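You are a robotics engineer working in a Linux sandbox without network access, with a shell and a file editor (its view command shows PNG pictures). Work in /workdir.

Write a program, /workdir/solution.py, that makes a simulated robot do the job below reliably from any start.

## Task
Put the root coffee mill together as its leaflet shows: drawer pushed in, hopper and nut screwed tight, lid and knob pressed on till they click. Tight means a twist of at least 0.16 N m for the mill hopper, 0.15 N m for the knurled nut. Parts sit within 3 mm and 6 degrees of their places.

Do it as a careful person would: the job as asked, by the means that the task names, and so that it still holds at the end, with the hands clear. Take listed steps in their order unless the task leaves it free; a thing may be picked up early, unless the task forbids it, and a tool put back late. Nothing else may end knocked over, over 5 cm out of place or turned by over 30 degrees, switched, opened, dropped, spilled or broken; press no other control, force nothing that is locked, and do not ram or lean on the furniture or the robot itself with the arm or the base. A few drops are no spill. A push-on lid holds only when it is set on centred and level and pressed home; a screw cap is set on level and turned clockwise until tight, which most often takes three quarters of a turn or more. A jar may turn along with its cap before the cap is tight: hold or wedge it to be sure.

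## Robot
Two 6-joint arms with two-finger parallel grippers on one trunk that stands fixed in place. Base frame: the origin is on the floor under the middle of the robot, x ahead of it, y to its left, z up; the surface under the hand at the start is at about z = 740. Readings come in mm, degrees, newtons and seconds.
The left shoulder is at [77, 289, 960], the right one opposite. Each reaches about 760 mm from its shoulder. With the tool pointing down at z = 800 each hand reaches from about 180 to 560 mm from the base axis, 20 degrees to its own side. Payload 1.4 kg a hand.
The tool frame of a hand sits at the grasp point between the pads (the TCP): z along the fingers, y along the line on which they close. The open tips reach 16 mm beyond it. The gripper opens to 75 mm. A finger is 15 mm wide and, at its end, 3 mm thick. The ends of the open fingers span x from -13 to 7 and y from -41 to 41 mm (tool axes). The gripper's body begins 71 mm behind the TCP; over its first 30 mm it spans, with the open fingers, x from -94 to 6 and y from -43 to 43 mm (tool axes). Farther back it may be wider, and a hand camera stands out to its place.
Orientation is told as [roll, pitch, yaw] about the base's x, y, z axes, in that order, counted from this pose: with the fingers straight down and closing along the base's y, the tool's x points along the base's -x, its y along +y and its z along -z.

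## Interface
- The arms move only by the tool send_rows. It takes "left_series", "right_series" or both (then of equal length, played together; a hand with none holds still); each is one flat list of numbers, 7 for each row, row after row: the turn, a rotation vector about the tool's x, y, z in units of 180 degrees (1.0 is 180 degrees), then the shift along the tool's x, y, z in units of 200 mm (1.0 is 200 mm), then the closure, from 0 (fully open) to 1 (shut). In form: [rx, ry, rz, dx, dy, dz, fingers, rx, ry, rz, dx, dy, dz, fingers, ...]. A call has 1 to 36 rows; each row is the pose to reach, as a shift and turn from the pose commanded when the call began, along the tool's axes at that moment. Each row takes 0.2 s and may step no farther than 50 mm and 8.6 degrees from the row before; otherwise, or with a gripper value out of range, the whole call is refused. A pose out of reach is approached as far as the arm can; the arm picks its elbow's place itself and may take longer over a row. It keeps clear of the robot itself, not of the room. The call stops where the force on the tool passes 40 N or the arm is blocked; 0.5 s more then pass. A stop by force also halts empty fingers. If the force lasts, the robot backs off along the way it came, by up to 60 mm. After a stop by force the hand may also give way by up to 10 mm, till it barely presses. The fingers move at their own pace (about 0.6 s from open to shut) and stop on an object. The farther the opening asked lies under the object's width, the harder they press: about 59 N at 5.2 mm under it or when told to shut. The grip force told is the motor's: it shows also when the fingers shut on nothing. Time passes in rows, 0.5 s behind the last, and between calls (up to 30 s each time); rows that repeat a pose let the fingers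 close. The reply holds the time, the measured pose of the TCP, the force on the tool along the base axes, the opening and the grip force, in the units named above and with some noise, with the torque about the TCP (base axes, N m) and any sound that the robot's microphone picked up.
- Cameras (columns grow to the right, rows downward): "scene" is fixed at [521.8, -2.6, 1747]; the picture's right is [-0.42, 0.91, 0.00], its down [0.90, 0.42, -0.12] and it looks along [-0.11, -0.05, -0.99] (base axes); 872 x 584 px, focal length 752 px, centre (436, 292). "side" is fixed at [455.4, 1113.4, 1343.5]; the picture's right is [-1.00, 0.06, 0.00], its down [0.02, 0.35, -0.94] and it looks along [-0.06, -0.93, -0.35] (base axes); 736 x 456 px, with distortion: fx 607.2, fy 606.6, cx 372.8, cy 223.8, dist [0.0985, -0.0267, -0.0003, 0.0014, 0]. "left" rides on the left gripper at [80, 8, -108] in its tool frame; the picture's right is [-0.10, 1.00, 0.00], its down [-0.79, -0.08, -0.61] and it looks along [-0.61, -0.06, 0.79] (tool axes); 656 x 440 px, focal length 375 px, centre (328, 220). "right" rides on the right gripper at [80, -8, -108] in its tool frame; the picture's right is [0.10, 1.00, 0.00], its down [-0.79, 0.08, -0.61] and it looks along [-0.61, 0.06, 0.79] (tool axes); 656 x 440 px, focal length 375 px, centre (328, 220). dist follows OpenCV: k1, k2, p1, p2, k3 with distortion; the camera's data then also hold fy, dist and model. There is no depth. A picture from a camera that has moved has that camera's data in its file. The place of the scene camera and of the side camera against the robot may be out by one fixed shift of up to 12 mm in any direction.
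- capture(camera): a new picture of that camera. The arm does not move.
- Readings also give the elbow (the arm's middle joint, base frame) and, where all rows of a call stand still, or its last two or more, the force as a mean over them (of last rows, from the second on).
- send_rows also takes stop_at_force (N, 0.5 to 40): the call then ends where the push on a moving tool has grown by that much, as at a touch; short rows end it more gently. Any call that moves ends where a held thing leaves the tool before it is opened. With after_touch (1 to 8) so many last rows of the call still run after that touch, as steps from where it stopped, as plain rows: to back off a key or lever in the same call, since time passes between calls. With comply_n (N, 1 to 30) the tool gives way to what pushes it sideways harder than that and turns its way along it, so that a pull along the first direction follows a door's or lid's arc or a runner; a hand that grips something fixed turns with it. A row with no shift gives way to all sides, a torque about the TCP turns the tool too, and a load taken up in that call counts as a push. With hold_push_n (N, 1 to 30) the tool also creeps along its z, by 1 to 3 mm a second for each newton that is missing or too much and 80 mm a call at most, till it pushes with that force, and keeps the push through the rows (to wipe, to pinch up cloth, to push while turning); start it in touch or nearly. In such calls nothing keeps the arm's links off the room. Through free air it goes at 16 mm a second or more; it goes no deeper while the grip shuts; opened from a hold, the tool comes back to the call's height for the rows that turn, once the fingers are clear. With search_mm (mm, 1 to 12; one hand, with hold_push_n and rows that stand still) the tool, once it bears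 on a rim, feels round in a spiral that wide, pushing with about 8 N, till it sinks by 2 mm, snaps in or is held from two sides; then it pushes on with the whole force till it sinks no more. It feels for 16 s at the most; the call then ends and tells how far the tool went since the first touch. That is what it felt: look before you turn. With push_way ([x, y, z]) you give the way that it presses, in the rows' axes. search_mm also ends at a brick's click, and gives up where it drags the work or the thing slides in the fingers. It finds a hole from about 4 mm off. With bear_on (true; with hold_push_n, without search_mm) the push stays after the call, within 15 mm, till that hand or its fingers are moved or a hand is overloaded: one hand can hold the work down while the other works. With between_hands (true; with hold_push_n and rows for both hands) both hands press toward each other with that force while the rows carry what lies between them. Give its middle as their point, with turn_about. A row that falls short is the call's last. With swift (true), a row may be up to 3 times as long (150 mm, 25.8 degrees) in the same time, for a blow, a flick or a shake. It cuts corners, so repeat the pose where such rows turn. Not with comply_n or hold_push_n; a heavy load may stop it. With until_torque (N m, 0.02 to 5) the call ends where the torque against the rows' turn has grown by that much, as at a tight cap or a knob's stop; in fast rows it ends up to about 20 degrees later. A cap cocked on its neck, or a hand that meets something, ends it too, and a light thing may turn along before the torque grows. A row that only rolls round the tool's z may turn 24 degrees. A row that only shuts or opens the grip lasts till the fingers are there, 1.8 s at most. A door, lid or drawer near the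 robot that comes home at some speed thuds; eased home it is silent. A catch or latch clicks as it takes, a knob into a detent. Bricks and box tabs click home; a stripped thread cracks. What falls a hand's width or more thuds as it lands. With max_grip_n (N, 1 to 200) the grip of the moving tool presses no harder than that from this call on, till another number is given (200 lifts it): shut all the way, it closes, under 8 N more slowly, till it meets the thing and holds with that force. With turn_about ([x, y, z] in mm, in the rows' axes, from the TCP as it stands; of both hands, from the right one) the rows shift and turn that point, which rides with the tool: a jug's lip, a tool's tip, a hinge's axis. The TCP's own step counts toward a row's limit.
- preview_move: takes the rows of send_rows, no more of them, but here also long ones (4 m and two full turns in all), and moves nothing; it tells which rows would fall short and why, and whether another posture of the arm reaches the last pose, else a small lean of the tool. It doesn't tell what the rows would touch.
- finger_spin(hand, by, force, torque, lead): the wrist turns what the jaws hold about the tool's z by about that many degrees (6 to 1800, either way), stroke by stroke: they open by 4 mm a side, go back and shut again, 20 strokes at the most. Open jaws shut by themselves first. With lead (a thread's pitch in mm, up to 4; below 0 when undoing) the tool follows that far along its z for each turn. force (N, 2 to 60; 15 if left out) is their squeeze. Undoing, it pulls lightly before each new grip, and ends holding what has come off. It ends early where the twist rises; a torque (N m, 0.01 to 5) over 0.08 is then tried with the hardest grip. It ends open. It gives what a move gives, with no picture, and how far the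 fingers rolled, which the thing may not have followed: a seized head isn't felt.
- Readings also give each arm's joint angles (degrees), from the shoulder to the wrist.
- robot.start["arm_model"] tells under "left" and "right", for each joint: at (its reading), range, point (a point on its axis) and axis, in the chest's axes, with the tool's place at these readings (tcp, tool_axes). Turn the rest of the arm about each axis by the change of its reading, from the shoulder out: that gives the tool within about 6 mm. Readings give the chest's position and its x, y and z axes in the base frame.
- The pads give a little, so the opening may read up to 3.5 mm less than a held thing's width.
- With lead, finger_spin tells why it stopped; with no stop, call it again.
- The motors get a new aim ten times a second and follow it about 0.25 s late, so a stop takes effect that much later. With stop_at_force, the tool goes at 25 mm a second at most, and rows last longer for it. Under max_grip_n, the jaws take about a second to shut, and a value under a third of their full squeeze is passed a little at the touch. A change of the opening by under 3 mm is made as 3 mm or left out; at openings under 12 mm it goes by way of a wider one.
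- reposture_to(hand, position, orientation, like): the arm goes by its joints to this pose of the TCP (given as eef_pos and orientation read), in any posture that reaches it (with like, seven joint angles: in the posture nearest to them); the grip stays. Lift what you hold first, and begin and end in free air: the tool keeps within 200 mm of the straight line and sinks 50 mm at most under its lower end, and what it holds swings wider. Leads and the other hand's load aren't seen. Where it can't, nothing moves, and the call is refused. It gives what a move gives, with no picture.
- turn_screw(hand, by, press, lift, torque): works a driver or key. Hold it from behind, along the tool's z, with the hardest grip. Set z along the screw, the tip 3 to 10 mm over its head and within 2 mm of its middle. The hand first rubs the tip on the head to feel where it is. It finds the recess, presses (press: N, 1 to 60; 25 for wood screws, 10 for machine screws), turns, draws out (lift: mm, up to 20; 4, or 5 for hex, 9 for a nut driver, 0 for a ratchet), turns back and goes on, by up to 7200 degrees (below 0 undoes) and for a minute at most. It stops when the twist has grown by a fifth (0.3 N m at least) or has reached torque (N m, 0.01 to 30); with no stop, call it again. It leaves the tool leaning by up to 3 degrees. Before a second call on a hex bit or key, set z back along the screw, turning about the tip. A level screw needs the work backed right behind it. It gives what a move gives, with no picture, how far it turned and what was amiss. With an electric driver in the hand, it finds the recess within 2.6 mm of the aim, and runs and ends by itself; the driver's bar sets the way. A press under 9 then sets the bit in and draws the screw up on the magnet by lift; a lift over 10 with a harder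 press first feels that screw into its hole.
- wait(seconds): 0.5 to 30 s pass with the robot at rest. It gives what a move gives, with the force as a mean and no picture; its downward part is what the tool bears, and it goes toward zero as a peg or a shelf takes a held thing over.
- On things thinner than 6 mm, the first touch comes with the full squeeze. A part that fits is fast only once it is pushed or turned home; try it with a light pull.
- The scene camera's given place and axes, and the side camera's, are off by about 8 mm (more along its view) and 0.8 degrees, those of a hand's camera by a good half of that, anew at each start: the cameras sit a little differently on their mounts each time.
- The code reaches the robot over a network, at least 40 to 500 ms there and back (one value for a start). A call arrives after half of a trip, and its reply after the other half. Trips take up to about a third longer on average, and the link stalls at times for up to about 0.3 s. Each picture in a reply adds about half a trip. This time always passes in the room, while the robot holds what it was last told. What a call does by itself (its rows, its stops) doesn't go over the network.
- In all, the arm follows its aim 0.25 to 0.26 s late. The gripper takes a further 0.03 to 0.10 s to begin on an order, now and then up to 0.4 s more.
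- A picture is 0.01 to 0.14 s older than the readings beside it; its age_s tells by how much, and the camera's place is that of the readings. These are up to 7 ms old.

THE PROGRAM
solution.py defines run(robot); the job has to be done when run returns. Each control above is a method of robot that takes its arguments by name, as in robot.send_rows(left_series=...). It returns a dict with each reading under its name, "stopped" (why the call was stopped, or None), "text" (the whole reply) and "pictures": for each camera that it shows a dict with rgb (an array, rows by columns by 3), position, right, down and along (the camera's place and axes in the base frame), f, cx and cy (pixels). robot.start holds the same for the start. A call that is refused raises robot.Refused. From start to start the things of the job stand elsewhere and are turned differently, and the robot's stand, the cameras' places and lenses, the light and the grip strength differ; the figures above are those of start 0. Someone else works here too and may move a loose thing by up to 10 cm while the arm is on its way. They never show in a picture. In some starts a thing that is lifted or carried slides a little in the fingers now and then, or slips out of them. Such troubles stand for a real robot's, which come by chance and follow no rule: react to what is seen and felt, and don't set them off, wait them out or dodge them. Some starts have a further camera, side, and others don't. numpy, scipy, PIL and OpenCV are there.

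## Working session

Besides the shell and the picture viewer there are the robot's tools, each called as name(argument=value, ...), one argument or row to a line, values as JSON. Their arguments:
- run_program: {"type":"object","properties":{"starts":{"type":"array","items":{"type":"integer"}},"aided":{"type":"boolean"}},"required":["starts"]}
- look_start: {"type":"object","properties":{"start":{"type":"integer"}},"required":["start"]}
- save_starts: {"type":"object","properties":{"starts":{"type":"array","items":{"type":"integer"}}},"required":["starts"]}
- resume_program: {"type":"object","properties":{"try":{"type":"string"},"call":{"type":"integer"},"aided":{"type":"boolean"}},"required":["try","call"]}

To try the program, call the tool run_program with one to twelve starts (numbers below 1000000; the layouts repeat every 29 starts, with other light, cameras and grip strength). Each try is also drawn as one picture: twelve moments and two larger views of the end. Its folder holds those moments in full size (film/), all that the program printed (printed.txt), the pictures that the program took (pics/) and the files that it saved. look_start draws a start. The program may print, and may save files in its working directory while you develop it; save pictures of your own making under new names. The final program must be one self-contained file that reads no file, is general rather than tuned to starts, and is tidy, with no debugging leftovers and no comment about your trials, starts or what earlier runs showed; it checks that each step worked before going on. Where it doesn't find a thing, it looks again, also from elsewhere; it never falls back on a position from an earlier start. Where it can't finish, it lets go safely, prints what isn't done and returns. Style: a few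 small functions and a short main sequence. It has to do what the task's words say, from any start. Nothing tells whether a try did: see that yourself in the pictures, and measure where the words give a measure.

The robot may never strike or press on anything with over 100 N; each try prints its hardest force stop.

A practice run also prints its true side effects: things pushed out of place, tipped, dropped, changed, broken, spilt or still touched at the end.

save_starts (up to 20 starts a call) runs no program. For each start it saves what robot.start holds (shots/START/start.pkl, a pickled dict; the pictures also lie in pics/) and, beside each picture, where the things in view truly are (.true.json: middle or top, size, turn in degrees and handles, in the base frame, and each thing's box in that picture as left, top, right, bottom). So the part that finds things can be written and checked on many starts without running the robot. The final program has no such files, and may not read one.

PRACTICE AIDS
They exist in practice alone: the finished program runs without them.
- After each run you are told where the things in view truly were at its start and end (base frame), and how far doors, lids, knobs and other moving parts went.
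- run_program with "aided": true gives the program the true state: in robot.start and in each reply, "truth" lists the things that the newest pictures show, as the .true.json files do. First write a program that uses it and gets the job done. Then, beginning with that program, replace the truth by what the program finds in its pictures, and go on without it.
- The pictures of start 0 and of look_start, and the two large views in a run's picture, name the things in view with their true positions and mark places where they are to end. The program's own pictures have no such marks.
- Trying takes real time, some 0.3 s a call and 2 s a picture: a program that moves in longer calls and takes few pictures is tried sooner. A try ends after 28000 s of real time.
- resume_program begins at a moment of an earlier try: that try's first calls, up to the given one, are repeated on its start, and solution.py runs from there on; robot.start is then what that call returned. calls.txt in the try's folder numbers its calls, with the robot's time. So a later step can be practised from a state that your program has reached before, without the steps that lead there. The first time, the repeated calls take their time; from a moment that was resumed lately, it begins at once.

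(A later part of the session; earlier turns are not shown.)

```bash
cd /workdir && cat src/1_geometry.py src/2_shapes.py
```

```text
"""Assembles the root coffee mill.

The scene camera finds the mill and its parts. The hand cameras fit edge models of them, which
also tells how far each arm truly is from its readings. Lengths are in mm, angles in degrees.
"""
from collections import Counter
from contextlib import suppress
from copy import copy
from dataclasses import dataclass, replace
from itertools import product
from operator import itemgetter

import cv2
import numpy as np
from numpy.linalg import inv, norm
from scipy.spatial.transform import Rotation

TABLE = 740.0
UP = np.array([0, 0, 1.0])
first = itemgetter(0)


class Trouble(Exception):
    """A step did not work."""


class OutOfReach(Trouble):
    """There is no way for an arm to look at a place."""


# ---------------------------------------------------------------- frames and kinematics

def shift(x=0.0, y=0.0, z=0.0):
    """4x4 translation; takes arrays too."""
    xyz = np.stack(np.broadcast_arrays(x, y, z), -1)
    pose = np.tile(np.eye(4), xyz.shape[:-1] + (1, 1))
    pose[..., :3, 3] = xyz
    return pose


def shift_by(vectors):
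    return shift(*np.moveaxis(vectors, -1, 0))


def spin(axis, angle):
    """4x4 rotation about 'x', 'y' or 'z'; takes an array of angles too."""
    i, j = {'x': (1, 2), 'y': (2, 0), 'z': (0, 1)}[axis]
    angle = np.radians(angle)
    pose = np.tile(np.eye(4), angle.shape + (1, 1))
    pose[..., i, i] = pose[..., j, j] = np.cos(angle)
    pose[..., j, i], pose[..., i, j] = np.sin(angle), -np.sin(angle)
    return pose


def from_vector(vector):
    """Pose from a shift and a rotation vector."""
    pose = shift(*vector[:3])
    pose[:3, :3] = Rotation.from_rotvec(vector[3:], degrees=True).as_matrix()
    return pose


def to_vector(pose):
    return np.concatenate([pose[..., :3, 3], Rotation.from_matrix(pose[..., :3, :3]).as_rotvec(degrees=True)], -1)


def difference(goal, pose):
    """Shift and turn from a pose to a goal, in base axes."""
    return np.concatenate([(goal - pose)[..., :3, 3], to_vector(goal @ inv(pose))[..., 3:]], -1)


def apply(pose, points):
    return np.asarray(points) @ np.swapaxes(pose[..., :3, :3], -1, -2) + pose[..., None, :3, 3]


def upright(x, y, z=TABLE, yaw=0.0):
    return shift(x, y, z) @ spin('z', yaw)


def bearing(vector):
    return np.degrees(np.arctan2(vector[..., 1], vector[..., 0]))


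def yaw_of(pose):
    return bearing(pose[..., :2, 0])


def tilt_of(pose):
    return np.degrees(np.arccos(np.clip(pose[..., 2, 2], -1, 1)))


def stands(pose):
    return tilt_of(pose) < 25


def wrap(angle, period=360):
    return (angle + period / 2) % period - period / 2


DOWN = spin('y', 180)
SHOULDER = {'left': np.array([60.0, 300.0, 960.0]), 'right': np.array([60.0, -300.0, 960.0])}
UPPER_ARM, FOREARM, STRAIGHT_ELBOW = 264.0, np.hypot(245, 60), 13.76
WRIST, WRIST_TO_TCP = 74.1, shift(44, 0, 166.2)
JOINT_LOW = np.array([-140, -80, 30, -87, -87, -117])    # with a straighter elbow, friction reads as a large force
JOINT_HIGH = np.array([140, 115, 170, 87, 87, 117])


def forearm(side, q):
    """Pose of the forearm, with its origin in the elbow, at these six joint angles."""
    return (shift(*SHOULDER[side]) @ spin('z', q[..., 0]) @ shift(20) @ spin('y', q[..., 1]) @ shift(z=UPPER_ARM)
            @ spin('y', q[..., 2] - 90))


def wrist(side, q):
    """Pose of the link behind the last two joints, with its origin where their axes meet."""
    return forearm(side, q) @ shift(245, 0, 60) @ spin('y', q[..., 3] - 90) @ shift(z=-WRIST)


def forward(side, q):
    """TCP pose at these six joint angles."""
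    return wrist(side, q) @ spin('x', q[..., 4]) @ spin('z', -q[..., 5]) @ DOWN @ WRIST_TO_TCP


def inverse(side, pose):
    """Joint angles for TCP poses; an elbow under STRAIGHT_ELBOW tells how far a pose is out of reach."""
    hub = (pose @ inv(WRIST_TO_TCP))[..., :3, 3] - SHOULDER[side]
    base = bearing(hub)
    local = spin('z', -base) @ pose
    lean = np.arctan2(local[..., 0, 2], -local[..., 2, 2])
    out = norm(hub[..., :2], axis=-1) - 20 - WRIST * np.sin(lean)
    up = hub[..., 2] + WRIST * np.cos(lean)
    cosine = (out ** 2 + up ** 2 - UPPER_ARM ** 2 - FOREARM ** 2) / (2 * UPPER_ARM * FOREARM)
    bend = np.arccos(np.clip(cosine, -1, 1))
    shoulder = np.degrees(np.arctan2(out, up) - np.arctan2(FOREARM * np.sin(bend), UPPER_ARM + FOREARM * np.cos(bend)))
    elbow = np.degrees(bend) + STRAIGHT_ELBOW - 100 * np.maximum(cosine - 1, 0)
    hand = spin('y', np.degrees(lean)) @ local
    return np.stack([base, shoulder, elbow, 180 - shoulder - elbow - np.degrees(lean),
                     np.degrees(np.arcsin(np.clip(local[..., 1, 2], -1, 1))),
                     np.degrees(np.arctan2(hand[..., 0, 1], -hand[..., 0, 0]))], -1)


# ---------------------------------------------------------------- shapes of the things

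@dataclass
class Box:
    colour: str
    x: tuple
    y: tuple
    z: tuple

    def corners(self):
        return np.array([(x, y, z) for x in self.x for y in self.y for z in self.z], float)

    def hides(self, points, rays):
        low, high = np.array([self.x, self.y, self.z]).T
        a, b = (low + 0.12 - points) / rays, (high - 0.12 - points) / rays
        return np.maximum(np.minimum(a, b).max(1), 0) < np.minimum(np.maximum(a, b).min(1), 1)

    def holds(self, points):
        low, high = np.array([self.x, self.y, self.z]).T
        return ((points > low) & (points < high)).all(1)

    def distance(self, points):
        low, high = np.array([self.x, self.y, self.z]).T
        return signed_distance(np.maximum(low - points, points - high))

    def edges(self, eye):
        corners = self.corners()
        return [line(corners[i], corners[i | bit]) for bit in (1, 2, 4) for i in range(8) if not i & bit]


@dataclass
class Round:
    """A cylinder, tube or cone about z. rims names its sharp circles: b(ottom), t(op), h(ole), u(nderside's hole)."""
    colour: str
    z: tuple
    radius: tuple
    rims: str = ''
    hole: float = 0.0
    x: float = 0.0

    def corners(self):
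        return np.vstack([circle(r, z, self.x, 24)[:, :3] for r, z in zip(self.radius, self.z)])

    def hides(self, points, rays):
        flat, along = points[:, :2] - (self.x, 0), rays[:, :2]
        a, b = ((z - points[:, 2]) / rays[:, 2] for z in (self.z[0] + 0.12, self.z[1] - 0.12))
        enter, leave = np.maximum(np.minimum(a, b), 0), np.minimum(np.maximum(a, b), 1)
        nearest = np.clip(-(flat * along).sum(1) / (along ** 2).sum(1), enter, np.maximum(enter, leave))
        hit, widest = False, 0
        for t in (nearest, enter, leave):
            radius = norm(flat + along * t[:, None], axis=1)
            hit |= radius < np.interp(points[:, 2] + t * rays[:, 2], self.z, self.radius) - 0.2
            widest = np.maximum(widest, radius)
        return (enter < leave) & hit & (widest > self.hole + 0.12)

    def distance(self, points):
        x, y, z = points.T
        return signed_distance(np.c_[np.hypot(x - self.x, y) - max(self.radius),
                                     np.maximum(self.z[0] - z, z - self.z[1])])

    def edges(self, eye):
        (z0, z1), (r0, r1) = self.z, self.radius
        rims = {'b': (r0, z0), 't': (r1, z1), 'h': (self.hole, z1), 'u': (self.hole, z0)}
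        found = [circle(*rims[rim], self.x) for rim in self.rims]
        cosine = (r0 + (r1 - r0) * (eye[2] - z0) / (z1 - z0)) / np.hypot(eye[0] - self.x, eye[1])
        for sign in (-1, 1) if abs(cosine) < 1 else ():
            angle = np.arctan2(eye[1], eye[0] - self.x) + sign * np.arccos(cosine)
            ends = [(self.x + r * np.cos(angle), r * np.sin(angle), z) for r, z in zip(self.radius, self.z)]
            found.append(line(*ends))
        return found


@dataclass
class Placed:
    """A whole shape as one solid of a larger shape."""
    shape: list
    pose: np.ndarray

    def hides(self, points, rays):
        return hidden(points, (points + rays)[0], [(self.shape, self.pose)])

    def edges(self, eye):
        edges = outline(self.shape, apply(inv(self.pose), [eye])[0])
        return [np.c_[apply(self.pose, edges[:, :3]), edges[:, 3:] @ self.pose[:3, :3].T]]


def signed_distance(beyond):
    return norm(np.maximum(beyond, 0), axis=1) + np.minimum(beyond.max(1), 0)


def corners_of(shape):
    return np.vstack([solid.corners() for solid in shape])


def middle_of(shape):
    corners = corners_of(shape)
    return (corners.min(0) + corners.max(0)) / 2


def resting(shape, place, turns):
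    """Poses of a shape that rests on the table with its middle over a place, turned like these poses."""
    poses = shift_by(-turns[..., :3, 3]) @ turns @ shift_by(-middle_of(shape))
    return shift(*place[:2], TABLE - apply(poses, corners_of(shape))[..., 2].min(-1)) @ poses


def line(a, b, step=1.5):
    """Points along a line, each with its direction."""
    a, b = np.array(a, float), np.array(b, float)
    count = max(2, int(norm(b - a) / step))
    points = a + np.outer((np.arange(count) + 0.5) / count, b - a)
    return np.c_[points, np.tile((b - a) / norm(b - a), (count, 1))]


def circle(radius, z, x=0.0, count=None):
    angle = np.linspace(0, 2 * np.pi, count or int(4.5 * radius + 8), endpoint=False)
    cos, sin = np.cos(angle), np.sin(angle)
    return np.c_[x + radius * cos, radius * sin, z + 0 * cos, -sin, cos, 0 * cos]


def lathe(colour, profile):
    """A smooth body from (z, radius) pairs."""
    return [Round(colour, (z0, z1), (r0, r1)) for (z0, r0), (z1, r1) in zip(profile, profile[1:])]


def hidden(points, eye, things):
    """Which points the (shape, pose) pairs hide from the eye."""
    result = np.zeros(len(points), bool)
    for shape, pose in things:
        local = apply(inv(pose), points)
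        rays = apply(inv(pose), [eye]) - local + 1e-7
        for solid in shape:
            result |= solid.hides(local, rays)
    return result


def outline(shape, eye):
    """Edge points of a shape with their directions; seams between flush boxes are left out."""
    boxes = [solid for solid in shape if isinstance(solid, Box)]
    found = [edge for solid in shape if not isinstance(solid, Box) for edge in solid.edges(eye)]
    if boxes:
        edges = np.vstack([edge for box in boxes for edge in box.edges(eye)])
        a, b = np.roll(edges[:, 3:], 1, 1) * 0.05, np.roll(edges[:, 3:], 2, 1) * 0.05
        filled = sum(np.any([box.holds(edges[:, :3] + step) for box in boxes], 0).astype(int)
                     for step in (a + b, a - b, b - a, -a - b))
        found.append(edges[filled % 2 == 1])
    return np.vstack(found)


BODY = [Box('wood', (-53.9, 53.9), (-53.9, 53.9), (0, 7.6)), Box('wood', (-44, 44), (-26, 26), (7.6, 11.2)),
        Box('wood', (-44, 44), (-44, -26), (7.6, 70.4)), Box('wood', (-44, 44), (26, 44), (7.6, 70.4)),
        Box('wood', (-44, -34), (-26, 26), (11.2, 45.2)), Box('wood', (-44, 44), (-26, 26), (45.2, 70.4)),
        Box('wood', (44, 44.2), (-25.3, 25.3), (52, 63.7)), Box('wood', (-50, 50), (-50, 50), (70.4, 80)),
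        Round('steel', (80, 87.9), (23.05, 23.05), 'th', 19.2)]
LUGS = [Box('iron', (-11, 11), (-75, -53), (0, 2)), Box('iron', (-11, 11), (53, 75), (0, 2))]
BLOCK = [Box('wood', (-28, 28), (-28, 28), (0, 16.7))]
LEAFLET, LEAFLET_LEAN = [Box('paper', (-150, 0), (-210, 210), (0, 320))], spin('y', -34)
TRUNK = [Box('dark', (-410, 410), (-100, 140), (0, 153)), *(Round('dark', (153, 280), (58, 58), x=x) for x in (-300, 300))]
TRUNK_POSE = upright(60, 0, yaw=90)
PARKED_ARMS = [Box('dark', y, (-170, 60), (150, 560)) for y in ((-720, -230), (230, 720))]
PIN = 65.5    # from the spindle to the crank's pin
TEETH = 18    # of the burr
SHAPES = {
    'drawer': [Box('wood', (-49, 25.2), (-25, -21.5), (0, 30)), Box('wood', (-49, 25.2), (21.5, 25), (0, 30)),
               Box('wood', (-49, -45.2), (-21.5, 21.5), (0, 30)), Box('wood', (-45.2, 25.2), (-21.5, 21.5), (0, 3.5)),
               Box('wood', (25.2, 31.7), (-29, 29), (0, 35.6)), Round('gold', (13, 23), (6.5, 6.5), x=42)],
    'spindle': [Round('steel', (0, 16.4), (4, 4), 'b'), Round('steel', (16.4, 34), (12.3, 7.3), 'bt'),
                Round('steel', (34, 89.3), (6, 6), 'bt'), Box('steel', (-3.6, 3.6), (-3.6, 3.6), (89.3, 95.4)),
                Round('steel', (96.2, 102.3), (2.9, 2.9), 'b'), Round('steel', (102.3, 103.5), (2.9, 2), 't')],
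    'burr': [Round('iron', (0, 15.6), (18.7, 18.7), 'bthu', 14.9)],
    'hopper': [Round('red', (0, 20), (29, 29), 'bu', 23.3), Round('red', (20, 50), (29, 29), 'th', 26)],
    'lid': [Round('iron', (0, 4.7), (25.6, 25.6), 'bu', 22), Round('iron', (4.7, 8.7), (29, 29), 'btu', 6.3),
            Round('iron', (8.7, 17.7), (13, 13), 'bth', 6.3)],
    'spacer': [Round('steel', (0, 9), (11.1, 11.1), 'bthu', 7.1)],
    'crank': [Box('iron', (-10, -3.85), (-10, 10), (0, 7.8)), Box('iron', (3.85, 10), (-10, 10), (0, 7.8)),
              Box('iron', (-3.85, 3.85), (-10, -3.85), (0, 7.8)), Box('iron', (-3.85, 3.85), (3.85, 10), (0, 7.8)),
              Box('iron', (10, 74), (-6.2, 6.2), (0.9, 6.9)), Round('steel', (6.9, 22), (3, 3), 'b', x=PIN),
              Round('steel', (22, 25.5), (3, 2), 't', x=PIN)],
    'nut': [Round('gold', (0, 10.8), (12.4, 12.4), 'btu', 3.3), Round('gold', (10.8, 13), (8.9, 7.8), 'b'),
            *lathe('gold', [(13, 7.8), (15.5, 5.6), (17, 1.5)])],
    'knob': [Round('red', (0, 6), (8.9, 10.7), 'bu', 3.3),
             *lathe('red', [(6, 10.7), (12, 12.5), (17, 12.85), (21, 12.3), (24, 11.7), (27, 9.5), (29.2, 3)])],
}

# One finger as the hand camera sees it, in tool axes, y counted from its pad.
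FINGER = np.array([(-46, 2, -30), (-7.9, -0.3, 13.1), (4.6, 0.3, 16.2), (6, 2.6, 15.3), (5.9, 7.5, -11.8),
                   (6.2, 23.2, -50.3), (6.2, 24, -70), (6.2, 0, -70), (-60, 0, -45)])
RAIL = np.array([(x, y, z) for x in (7, -10) for y in (-70, 70) for z in (-56, -90)])
SHUT_HAND = [Box('dark', (-20, 7), (-7, 7), (-5, 16)), Box('dark', (-47, 7), (-16, 16), (-30, -5)),
             Box('dark', (-94, 7), (-25, 25), (-55, -30)), Box('dark', (-94, 7), (-47, 47), (-260, -55)),
             Box('dark', (7, 108), (-25, 25), (-140, -95))]
# Points within the forearm and within the motor that stands out before the wrist, and the room that they need.
FOREARM_POINTS, MOTOR_POINTS, LIMB_RADIUS = [(x, 0, 40) for x in range(90, 250, 30)], [(50, 0, 6), (75, 0, 6)], 38
MOUNT = {side: shift(79.85, 7.95 * sign, -108.2) @ spin('z', 90 + 5.6 * sign) @ spin('x', -37.72)
         for side, sign in (('left', 1), ('right', -1))}


def fingers(gap):
    return [(FINGER + (0, gap / 2, 0)) * (1, sign, 1) for sign in (-1, 1)]


def hand_points(gap, mount, load=()):
    """Points on the hand and on its load in tool axes, and the room that each needs."""
    levels = np.array([-15, -7, 2, 12, 22, 32, 42, 52])
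    front, thick = np.interp(levels, (-15, 30, 52), (-9, -47, -92)), np.interp(levels, (-15, 12, 52), (3.5, 7.5, 24))
    finger = [(x, sign * (gap / 2 + y), -z) for z, far, outer in zip(levels, front, thick) for sign in (-1, 1)
              for x in np.linspace(6, far, int(3 - far / 14)) for y in (0, outer)]
    palm = [(x, y, -71) for x in np.linspace(-94, 6, 7) for y in np.linspace(-45, 45, 7)]
    body = [circle(radius, z, -44, 12)[:, :3] for radius, z in ((45, -100), (35, -140), (50, -190), (50, -240))]
    stalk, camera = [(x, 0, -118) for x in range(0, 80, 10)], apply(mount, [(0, 0, -12)])
    groups = ([*finger, *load], 1.0), (np.vstack([palm, *body]), 4.0), (stalk, 10.0), (camera, 25.0)
    return np.vstack([group for group, _ in groups]), np.concatenate([[room] * len(group) for group, room in groups])
```

```bash
cd /workdir && cat src/3_vision.py src/4_arm.py
```

```text
# ---------------------------------------------------------------- pictures

# log red/blue, log green/blue and log brightness against the table's paint, and their spread
COLOURS = {'table': ((0, 0, -0.1), (0.07, 0.05, 0.4)), 'dark': ((0.1, 0.03, -1.2), (0.25, 0.15, 0.4)),
           'iron': ((0.24, 0.08, -0.4), (0.08, 0.05, 0.35)), 'steel': ((0.26, 0.1, 0.5), (0.13, 0.07, 0.35)),
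           'wood': ((0.64, 0.29, -0.2), (0.16, 0.09, 0.5)), 'red': ((0.95, 0.1, -0.5), (0.3, 0.09, 0.6)),
           'gold': ((1.15, 0.76, -0.1), (0.35, 0.22, 0.6))}


class View:
    """A picture with its camera's pose; blind marks the pixels that the hand itself covers."""

    def __init__(self, picture, pose=None):
        self.rgb = np.asarray(picture['rgb'], np.float32)
        self.focal, self.centre = picture['f'], np.array([picture['cx'], picture['cy']]) - 0.5
        self.pose = pose
        if pose is None:
            self.pose = shift(*picture['position'])
            self.pose[:3, :3] = np.array([picture['right'], picture['down'], picture['along']]).T
        self.blind = np.zeros(self.rgb.shape[:2], np.uint8)
        self._slopes, self._colours = {}, None

    def pixels(self, points):
        local = apply(inv(self.pose), points)
        return local[..., :2] / np.maximum(local[..., 2:], 10) * self.focal + self.centre

    def rays(self, pixels):
        rays = np.c_[(pixels - self.centre) / self.focal, np.ones(len(pixels))] @ self.pose[:3, :3].T
        return rays / norm(rays, axis=1, keepdims=True)

    def on_level(self, pixels, z):
        rays = self.rays(pixels)
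        return self.pose[:3, 3] + rays * (z - self.pose[2, 3]) / rays[:, 2:]

    def sample(self, image, pixels, outside=0):
        maps = pixels.astype(np.float32).reshape(len(pixels), -1, 2)
        return cv2.remap(image, maps, None, cv2.INTER_LINEAR, borderValue=outside)

    def sees(self, points):
        return self.sample(self.blind, self.pixels(points), outside=1)[:, 0] == 0

    def contrast(self, pixels, normals, blur=0.7):
        """Slope of the colours across an edge: all of it, and its excess over the slope along the edge."""
        if blur not in self._slopes:
            smooth = cv2.GaussianBlur(np.sqrt(self.rgb + 8), (0, 0), blur)
            self._slopes[blur] = [cv2.Scharr(smooth, -1, i, 1 - i) * blur / 22 for i in (1, 0)]
        gx, gy = (self.sample(slope, pixels) for slope in self._slopes[blur])
        nx, ny = normals.T.astype(np.float32)[:, :, None, None]
        across, along = norm(gx * nx + gy * ny, axis=2), norm(gx * ny - gy * nx, axis=2)
        return across, np.maximum(across - along, 0)

    def changes(self, before):
        """The pixels that differ from an earlier picture of the same fixed camera."""
        step = np.subtract(*(np.log(cv2.GaussianBlur(view.rgb, (0, 0), 1.2) + 15) for view in (self, before)))
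        step = abs(step - np.median(step, (0, 1))).max(2)
        return step > 0.08 + 3 * np.median(step)

    def colours(self):
        """For each colour, how likely each pixel shows it."""
        if self._colours is None:
            log = np.log(cv2.GaussianBlur(self.rgb, (0, 0), 0.8) + 6)
            tone = np.dstack([log[..., 0] - log[..., 2], log[..., 1] - log[..., 2], log.mean(2)])
            lit = tone[tone[..., 2] > np.percentile(tone[..., 2], 20)][::7]
            paint = np.percentile(lit, 6, axis=0)
            for _ in range(4):
                paint = np.median(lit[abs(lit[:, 0] - paint[0]) < 0.07], axis=0)
            odds = {name: np.exp(-0.5 * (((tone - paint - mean) / spread) ** 2).sum(2)).astype(np.float32)
                    for name, (mean, spread) in COLOURS.items()}
            total = sum(odds.values()) + 0.005
            self._colours = {name: odd / total for name, odd in odds.items()}
        return self._colours


class HandView(View):
    """A picture of a hand camera. What lies between the pads is hidden only by the fronts of the fingers."""

    def __init__(self, picture, mount, gap):
        super().__init__(picture, mount)
        self.mount, self.gap, self.fronts = mount, gap, self.blind.copy()
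        for points in [*fingers(gap), RAIL]:
            fill(self.blind, self.pixels(points), 1)
            fill(self.fronts, self.pixels(points[points[:, 0] > 0]), 1)
        self.blind, self.fronts = (cv2.dilate(mask, np.ones((size, size), np.uint8))
                                   for mask, size in ((self.blind, 7), (self.fronts, 5)))

    def sees(self, points):
        between = abs(apply(self.mount @ inv(self.pose), points)[:, 1]) < self.gap / 2
        return super().sees(points) | between & (self.sample(self.fronts, self.pixels(points), outside=1)[:, 0] == 0)


def fill(image, pixels, value):
    hull = cv2.convexHull(np.round(np.clip(pixels, -2000, 3000) * 16).astype(np.int32))
    cv2.fillConvexPoly(image, hull, value, shift=4)


def paint(view, shape, pose, image, corner=(0, 0)):
    """Draws a shape into an image as numbers of colours, counted from 1. A steel ring's wall mirrors any colour."""
    names = [None, *COLOURS, 'any']
    level = stands(pose) or len(shape) == 1 and tilt_of(pose) > 155
    for solid in shape:
        patches = [(solid.corners(), solid.colour)]
        if 'h' in getattr(solid, 'rims', '') and solid.colour != 'red' and level:
            face, hole = (circle(r, solid.z[int(stands(pose))])[:, :3] for r in (solid.radius[1], 0.85 * solid.hole))
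            patches = [(solid.corners(), solid.colour.replace('steel', 'any')), (face, solid.colour), (hole, 'dark')]
        for points, colour in patches:
            fill(image, view.pixels(apply(pose, points)) - corner, names.index(colour))


def silhouette(view, shape, pose):
    image = np.zeros_like(view.blind)
    paint(view, shape, pose, image)
    return image > 0


def likeness(view, shape, pose, slack, level=True):
    """How well a shape's colours match near this pose: (score, better pose), moved level or across the view."""
    scale = view.focal / norm(pose[:3, 3] - view.pose[:3, 3])
    pixels = view.pixels(apply(pose, corners_of(shape)))
    rim, slack = int(7 * scale) + 1, int(slack * scale) + 1
    low, high = np.floor(pixels.min(0)).astype(int) - rim, np.ceil(pixels.max(0)).astype(int) + rim
    if (high - low).max() > 700:
        return 0.0, pose
    drawn = np.zeros((high - low)[::-1], np.uint8)
    paint(view, shape, pose, drawn, low)
    around = cv2.distanceTransform((drawn == 0).astype(np.uint8), cv2.DIST_L2, 3)
    window = np.dstack(np.meshgrid(*(np.arange(a - slack, b + slack) for a, b in zip(low, high))))
    known = 1 - view.sample(view.blind, window, outside=1).astype(np.float32)
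    colours = view.colours()

    def share(image, region):
        image = known * view.sample(image, window) + 0.4 * (1 - known)
        return cv2.matchTemplate(image, region.astype(np.float32), cv2.TM_CCORR) / region.sum()

    regions = {name: drawn == 1 + i for i, name in enumerate(COLOURS) if (drawn == 1 + i).any()}
    weights = {name: np.sqrt(region.sum()) for name, region in regions.items()}
    images = {**colours, 'dark': colours['dark'] + 0.6 * (colours['table'] + colours['iron']),
              'iron': colours['iron'] + 0.5 * colours['dark']}
    inside = sum(weights[name] * share(images[name], region) for name, region in regions.items())
    outside = share(0.5 * (1 + colours['table'] - colours[shape[0].colour]), (around > 1) & (around < rim))
    _, score, _, best = cv2.minMaxLoc(inside / sum(weights.values()) * outside)
    middle = apply(pose, [middle_of(shape)])
    pixel, eye = view.pixels(middle) + best - slack, view.pose[:3, 3]
    place = view.on_level(pixel, middle[0, 2]) if level else eye + view.rays(pixel) * norm(middle - eye)
    return score, shift_by((place - middle)[0]) @ pose


def search(view, shape, near, radius, turns, claimed=0):
    """Scores and poses of a shape on the table by its colours, best first; turns are the ways in which it may lie."""
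    narrow, wide = sorted(np.ptp(apply(turns[0], corners_of(shape))[:, :2], axis=0))
    main = [solid for solid in shape if solid.colour == shape[0].colour]
    level = np.median(apply(resting(shape, near, turns), [middle_of(main)])[..., 2])
    steps = np.arange(-radius, radius + 1, 2.0)
    grid = np.dstack([*np.meshgrid(near[0] + steps, near[1] + steps), np.full((len(steps),) * 2, level)])
    colours, pixels = view.colours(), view.pixels(grid)
    wanted = view.sample(colours[shape[0].colour] * ((view.blind | claimed) == 0), pixels)
    table = view.sample(colours['table'], pixels)
    response = cv2.GaussianBlur(wanted, (0, 0), narrow / 7) * (cv2.GaussianBlur(table, (0, 0), wide / 3) + 2 / radius)
    peaks = (response == cv2.dilate(response, np.ones((11, 11)))) & (response > 0.02)

    def likeliest(place, options, slack):
        return max((likeness(view, shape, pose, slack) for pose in resting(shape, place, options)), key=first)

    places = grid[peaks][np.argsort(-response[peaks])[:14 + 200 // len(turns)]]
    found = sorted((likeliest(place, turns, wide / 3 + 4) for place in places), key=first, reverse=True)[:5]
    for yaws in [(-7, 0, 7), (-3, 0, 3)] if len(turns) > 1 else [(0,)] * 2:
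        found = [likeliest(apply(pose, [middle_of(shape)])[0], spin('z', yaws) @ pose, 6) for _, pose in found]
    return sorted(found, key=first, reverse=True)


@dataclass
class Fit:
    pose: np.ndarray
    certainty: np.ndarray    # information matrix of a small move in the thing's own axes
    support: float           # share of its visible edge points that the picture confirms
    count: int               # number of visible edge points


def merit(found):
    return (found.support - 0.3) * found.count


def edges_in_view(view, shape, pose, others):
    eye = view.pose[:3, 3]
    edges = shape if isinstance(shape, np.ndarray) else outline(shape, apply(inv(pose), [eye])[0])
    points = apply(pose, edges[:, :3])
    solids = [] if isinstance(shape, np.ndarray) else [(shape, pose)]
    return edges[view.sees(points) & ~hidden(points, eye, solids + list(others))]


def project_edges(view, edges, pose):
    """Pixels and normals of edge points, and how the pixels follow a small move of the thing."""
    pixels = view.pixels(apply(pose, edges[:, :3]))
    along = view.pixels(apply(pose, edges[:, :3] + 0.1 * edges[:, 3:])) - pixels
    normals = along[:, ::-1] * (1, -1) / (norm(along, axis=1, keepdims=True) + 1e-9)
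    moved = [view.pixels(apply(pose @ from_vector(0.01 * step), edges[:, :3])) for step in np.eye(6)]
    return pixels, normals, np.stack([(m - pixels) / 0.01 for m in moved], -1)


def nearest_edges(view, pixels, normals, width):
    """Distance to the likeliest edge along each normal, and its weight."""
    offsets = np.arange(-width - 1, width + 1.1, 0.5)
    slope, strength = view.contrast(pixels[:, None] + normals[:, None] * offsets[:, None], normals)
    peak = (slope[:, 1:-1] >= slope[:, :-2]) & (slope[:, 1:-1] > slope[:, 2:])
    strength = strength[:, 1:-1] * peak
    best = (strength / (strength + 0.25) * np.exp(-0.5 * (offsets[1:-1] / (0.6 * width)) ** 2)).argmax(1)
    rows = np.arange(len(best))
    left, top, right = (slope[rows, best + i] for i in range(3))
    distance = offsets[best + 1] + 0.25 * np.clip((right - left) / np.maximum(2 * top - left - right, 1e-6), -1, 1)
    strength = strength[rows, best] ** 2
    return distance, strength / (strength + 0.015) / (1 + (distance / max(0.6, width / 4)) ** 2) ** 1.5


def confirmed(view, shape, pose, others):
    """How much more of a shape's outline lies on edges of the picture than by chance."""
    edges = edges_in_view(view, shape, pose, others)
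    if len(edges) < 12:
        return 0.0
    pixels, normals, _ = project_edges(view, edges, pose)
    return (nearest_edges(view, pixels, normals, 4)[1] - 0.15).sum()


def rough_fit(view, edges, pose, doubt):
    """Random search within the doubt for the move that lays most edge points on edges."""
    random = np.random.default_rng(0)
    pixels, normals, follow = project_edges(view, edges[::len(edges) // 160 + 1], pose)
    mean, cover = np.zeros(6), doubt
    for blur in (3, 3, 1.5, 1.5, 1.5, 0.7):
        moves = np.vstack([mean, random.multivariate_normal(mean, cover, 1200)])
        strength = view.contrast(pixels[:, None] + np.einsum('nik,mk->nmi', follow, moves), normals, blur)[1]
        score = (strength / (strength + 0.2)).mean(0) - 0.003 * (moves @ inv(doubt) * moves).sum(1)
        best = moves[np.argsort(-score)[:30]]
        mean, cover = best[:5].mean(0), np.cov(best.T) + 0.1 * cover
    return pose @ from_vector(best[0])


def spread(*sigmas):
    return np.diag(np.square(sigmas, dtype=float))


def fit(view, shape, guess, doubt, others=()):
    """Lays a shape's edges on the picture; doubt is the covariance of the guess in its own axes."""
    best = Fit(guess, np.zeros((6, 6)), 0.0, 0)
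    prior = inv(doubt)
    edges = edges_in_view(view, shape, guess, others)
    for pose in (guess, rough_fit(view, edges, guess, doubt)) if len(edges) > 12 else ():
        for step, width in enumerate((5, 4, 4, 3, 3, 2, 2, 2, 2)):
            if step % 3 == 0:
                edges = edges_in_view(view, shape, pose, others)
            if len(edges) <= 12:
                break
            pixels, normals, follow = project_edges(view, edges, pose)
            distance, weight = nearest_edges(view, pixels, normals, width)
            rows = np.einsum('ni,nik->nk', normals, follow)
            certainty = rows.T @ (rows * weight[:, None])
            pull = rows.T @ (weight * distance) + prior @ to_vector(inv(pose) @ guess)
            pose = pose @ from_vector(np.linalg.solve(certainty + prior, pull))
        else:
            best = max(best, Fit(pose, certainty, weight.mean(), len(edges)), key=lambda f: f.support)
    return best


# ---------------------------------------------------------------- the arms

ROW_LIMIT = np.array([45.0, 8.0])
STIFFNESS = np.array([80, 80, 80, 10, 10, 10.0])    # N m per radian
# How far the arm may be from its readings: six joint offsets and the shift of its base.
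ERROR_SPREAD = np.array([2, 2, 2, 2, 2, 2, 15, 15, 3.0])


def jacobian(function, x):
    """How a pose follows the entries of x, in base axes."""
    return difference(function(x + 1e-3 * np.eye(len(x))), function(x)).T / 1e-3


def step_sizes(poses):
    """Length and turn of each step of a path."""
    steps = to_vector(inv(poses[:-1]) @ poses[1:])
    return np.c_[norm(steps[:, :3], axis=1), norm(steps[:, 3:], axis=1)]


def sag(q):
    """How far the command has to lie beyond the joints to hold them at these angles."""
    upper_arm, hand = np.sin(np.radians([q[..., 1], q[..., 1:4].sum(-1)]))[..., None]
    return upper_arm * (0, -0.66, 0, 0, 0, 0) + hand * (0, 0, 0, -0.5, 0, 0) + (0, 0.15, -0.25, 0.15, 0, 0)


def resample(path, marks, places):
    return np.stack([np.interp(places, marks, joint) for joint in path.T], -1)


class Arm:
    """An arm with its readings, the estimate of its errors, and moves that make up for its friction."""

    def __init__(self, robot, side):
        self.robot, self.side = robot, side
        self.errors, self.doubt = np.zeros(len(ERROR_SPREAD)), np.diag(ERROR_SPREAD ** 2)
        self.closure, self.mount, self.clicks = 0.0, MOUNT[side], 0
        self.read(robot.start)
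        self.seen_at = self.command = self.q
        self.command_doubt, self.cut_short, self.mishaps = 0.1, None, []
        self.other, self.caution = None, np.zeros(6)

    def read(self, reply):
        side = self.side
        sign = 1 if side == 'right' else -1
        q = np.delete(reply[side + '_joint angles'], 2) * (sign, 1, 1, 1, -sign, sign) + (0, 0, 0, 0, 90 * sign, 0)
        follow = jacobian(lambda angles: forward(side, angles), q)[:3]
        missing = reply[side + '_eef_pos'] - forward(side, q)[:3, 3]
        self.q = q + follow.T @ np.linalg.solve(follow @ follow.T + np.eye(3), missing)
        self.gap, self.twist, self.reply = reply[side + '_finger_gap'], reply[side + '_ft_torque'][2], reply
        self.clicks += any(sound in str(reply.get('heard')) for sound in ('snap', 'click'))

    def pose_at(self, q, errors=None):
        """True TCP pose at these joint readings."""
        errors = self.errors if errors is None else errors
        return shift(*errors[..., 6:9].T) @ forward(self.side, q + errors[..., :6])

    def limb_points(self, q):
        q = q + self.errors[:6]
        points = apply(forearm(self.side, q), FOREARM_POINTS), apply(wrist(self.side, q), MOTOR_POINTS)
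        return np.concatenate(points, -2) + self.errors[6:9]

    def joints_for(self, poses):
        return inverse(self.side, shift(*-self.errors[6:9]) @ poses) - self.errors[:6]

    @property
    def pose(self):
        return self.pose_at(self.q)

    @property
    def rest(self):
        """The command that keeps the arm where it is."""
        return self.q + sag(self.q)

    @property
    def limits(self):
        """The range of the readings. A joint that truly lies beyond its reading meets its stop earlier."""
        beyond = 1.7 * self.errors[:6]
        return JOINT_LOW + np.maximum(-beyond, 0) + self.caution, JOINT_HIGH - np.maximum(beyond, 0) - self.caution

    def room_to_limits(self, q):
        low, high = self.limits
        return np.minimum(q - low, high - q).min(-1)

    def play(self, aims, **options):
        """Commands joint angles, one row each unless they lie too far apart. Tells why if the call is cut short."""
        aims = np.vstack([self.command, aims])
        marks = np.r_[0, np.cumsum(np.ceil((step_sizes(forward(self.side, aims)) / ROW_LIMIT).max(1) + 1e-6))]
        poses = forward(self.side, resample(aims, marks, np.arange(marks[-1] + 1)))
        self.command = aims[-1]
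        for begin in range(0, len(poses) - 1, 36):
            moves = to_vector(inv(poses[begin]) @ poses[begin + 1:begin + 37])
            rows = np.c_[moves[:, 3:] / 180, moves[:, :3] / 200, np.full(len(moves), self.closure)]
            reply = self.robot.send_rows(**{self.side + '_series': rows.ravel().tolist()}, **options)
            self.read(reply)
            self.other.read(reply)
            if reply['stopped'] or 'out of reach' in reply['text']:
                for arm in (self, self.other) if reply['stopped'] else (self,):
                    arm.command, arm.command_doubt = arm.rest, 4.0
                self.caution[3:] = min(self.caution[3] + 3 * ('at its end' in reply['text']), 12)
                self.cut_short = reply['stopped'] or 'out of reach'
                return self.cut_short
        return None

    def tremor(self, rows):
        """A fading to and fro of the command, about as wide as the joints' friction, which keeps them from sticking."""
        reach = norm(self.pose[:2, 3] - SHOULDER[self.side][:2])
        fading = np.interp(np.arange(rows), (rows - 13, rows - 2, rows - 1), (1.3, 0.9, 0))
        signs = (-1.0) ** (np.arange(rows)[::-1] + 1 >> 1)
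        return np.outer(fading * signs, (0.35, 0.5 + 0.0021 * reach, -0.95, 0.85, 0.75, 0.55))

    def follow(self, path, speed=30.0, free=True):
        """Follows joint angles at so many mm a row. A move that ends free shows where the command truly is."""
        if self.cut_short and not self.play(self.command + self.tremor(10)):
            self.command, self.cut_short = self.rest, None
        path = np.vstack([self.command, path + sag(np.array(path))])
        path = resample(path, np.arange(len(path)), np.linspace(0, len(path) - 1, 4 * len(path) - 3))
        marks = np.r_[0, np.cumsum((step_sizes(forward(self.side, path)) / (speed, speed / 4.5)).max(1) + 1e-6)]
        count = int(marks[-1]) + 2
        pace = np.r_[np.minimum(np.minimum(np.arange(count), np.arange(count)[::-1]) + 1, 3), np.zeros(12)]
        aims = resample(path, marks, marks[-1] * np.cumsum(pace) / pace.sum())
        rows = len(aims) if speed < 15 else 13
        aims[-rows:] += self.tremor(rows)
        if self.play(aims):
            raise Trouble(f'the {self.side} arm did not arrive: {self.cut_short}')
        self.command_doubt += 0.03 ** 2 + (0.005 * abs(path[-1] - path[0]).max()) ** 2
        if free:
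            miss = self.rest - self.command
            self.command_doubt += 0.3 * max(np.mean(miss ** 2) - 0.3 ** 2, 0)
            share = self.command_doubt / (self.command_doubt + 0.3 ** 2)
            self.command, self.command_doubt = self.command + share * miss, (1 - share) * self.command_doubt

    def move(self, goal, point=np.eye(4), speed=8.0, free=True):
        """Moves a frame on the tool straight to a goal."""
        start = self.pose @ point
        way = to_vector(inv(start) @ goal)
        poses = np.array([start @ from_vector(way * share) for share in np.linspace(0.2, 1, 5)])
        path = self.joints_for(poses @ inv(point))
        if self.room_to_limits(path[-1]) < -3:
            raise Trouble(f'a pose is out of reach of the {self.side} arm')
        self.follow(path, speed, free)

    def trunk_overlap(self, pose):
        """How far a TCP pose lies within the zone before the robot's shelf from which it cannot rise straight."""
        return max(230 - pose[0, 3] + self.errors[6], 0) * (pose[2, 3] < 920 and abs(pose[1, 3]) < 450)

    def raised(self, pose, heights, elbow=38):
        """Joint angles with a pose lifted by these heights: off the trunk, and drawn in where the elbow gets too straight."""
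        outward, heights = pose[:2, 3] - SHOULDER[self.side][:2], np.array(heights)[:, None]
        pull = -np.outer(outward / norm(outward), np.arange(0, 300, 2))
        push = np.clip(0.7 * heights, 0, self.trunk_overlap(pose))
        q = self.joints_for(shift(pull[0] + push, pull[1], heights) @ pose)
        elbow = max(min(self.joints_for(pose)[2] - 0.1, elbow), JOINT_LOW[2] + 3)
        return np.clip(q[np.arange(len(q)), (q[..., 2] >= elbow).argmax(1)], *self.limits)

    def lift(self, height, over=None):
        """Rises slowly to a height over a pose, by default the present one."""
        over = self.pose if over is None else over
        self.follow(self.raised(over, np.linspace((self.pose - over)[2, 3], height, 6)[1:], 0), speed=8)

    def is_at(self, goal, within, point=np.eye(4)):
        """Whether a frame on the tool is at a goal: sideways, in height and in angle."""
        error = difference(goal, self.pose @ point)
        return norm(error[:2]) < within[0] and abs(error[2]) < within[1] and norm(error[3:]) < within[2]

    def settle(self, goal, within):
        for count in range(4):
            if not self.is_at(goal, within):
                self.move(goal)
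            if count and not self.is_at(goal, (8, 12, 6)):
                self.command_doubt = 4.0
                raise Trouble(f'the {self.side} hand is held up')

    def preload(self, force, point=np.eye(4)):
        """How far the command must lie beyond the joints for a frame on the tool to push with a force."""
        levers = jacobian(lambda q: self.pose_at(q) @ point, self.q)[:3] * np.degrees(1e-3)
        return np.degrees(force @ levers / STIFFNESS)

    def lean(self, force, point):
        """Pushes with a frame on the tool, trembling so that it does not stick."""
        if self.play(self.rest + self.preload(force, point) + self.tremor(12)):
            raise Trouble(f'the {self.side} arm was stopped: {self.cut_short}')

    def relax(self):
        """Takes the strain out of a hand that is in touch."""
        self.play(np.linspace(self.command, self.rest, 4)[1:])

    def set_gap(self, gap, **options):
        self.closure = float(np.clip(1 - gap / 75, 0, 1))
        self.play([self.command] * 2, **options)

    def reluctance(self, poses):
        """A cost for TCP poses that are like those at which something went wrong."""
        return sum(4 * np.exp(-((poses - pose)[..., :3, :] ** 2).sum(-2) @ (12, 12, 12, 60.0 ** -2))
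                   for pose in self.mishaps)

    def look(self):
        """A picture of the hand camera, placed by the present estimate."""
        view = HandView(self.robot.capture(camera=self.side)['pictures'][self.side], self.mount, self.gap)
        view.pose = self.pose @ self.mount
        return view

    def calibrate_camera(self):
        """Finds how the camera sits on the hand from the outline of the fingers."""
        view = View(self.robot.capture(camera=self.side)['pictures'][self.side], MOUNT[self.side])
        edges = np.vstack([line(a, b) for finger in fingers(self.gap) for a, b in zip(finger[:5], finger[1:6])])
        found = fit(view, edges, np.eye(4), spread(4.5, 3, 5.5, 0.25, 0.25, 0.25))
        self.mount = inv(found.pose) @ MOUNT[self.side]
        return found.support

    def appearance(self, pose):
        """How a thing at this pose seems to move with each of the arm's errors."""
        moved = self.pose @ inv(self.pose_at(self.q, self.errors + 1e-3 * np.eye(len(self.errors)))) @ pose
        return to_vector(inv(pose) @ moved).T / 1e-3

    def doubt_of(self, pose):
        follow = self.appearance(pose)
        return follow @ self.doubt @ follow.T

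    def observe(self, view, shape, pose, freedom, others=(), guess=None, least=0.3):
        """Fits a thing that is at this pose but for its freedom, and corrects the errors, the view and that pose.

        Returns None if the picture does not confirm the thing.
        """
        travelled, self.seen_at = min(abs(self.q - self.seen_at).max(), 60), self.q
        self.doubt[:6, :6] += np.eye(6) * (0.07 ** 2 + (0.01 * travelled) ** 2)
        found = fit(view, shape, pose if guess is None else guess, self.doubt_of(pose) + freedom, others)
        if found.support < least:
            return None
        in_tool, start, offset = inv(self.pose) @ found.pose, self.errors, np.zeros(6)
        noise = inv(found.certainty / 3 + 1e-4 * np.eye(6))
        for _ in range(3):
            follow, now = self.appearance(pose), pose @ from_vector(offset)
            gain = inv(follow @ self.doubt @ follow.T + freedom + noise)
            miss = to_vector(inv(now) @ self.pose @ in_tool) + follow @ (self.errors - start) + offset
            self.errors, offset = start + self.doubt @ follow.T @ gain @ miss, freedom @ gain @ miss
        self.doubt -= self.doubt @ follow.T @ gain @ follow @ self.doubt
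        view.pose = self.pose @ self.mount
        return pose @ from_vector(offset)
```

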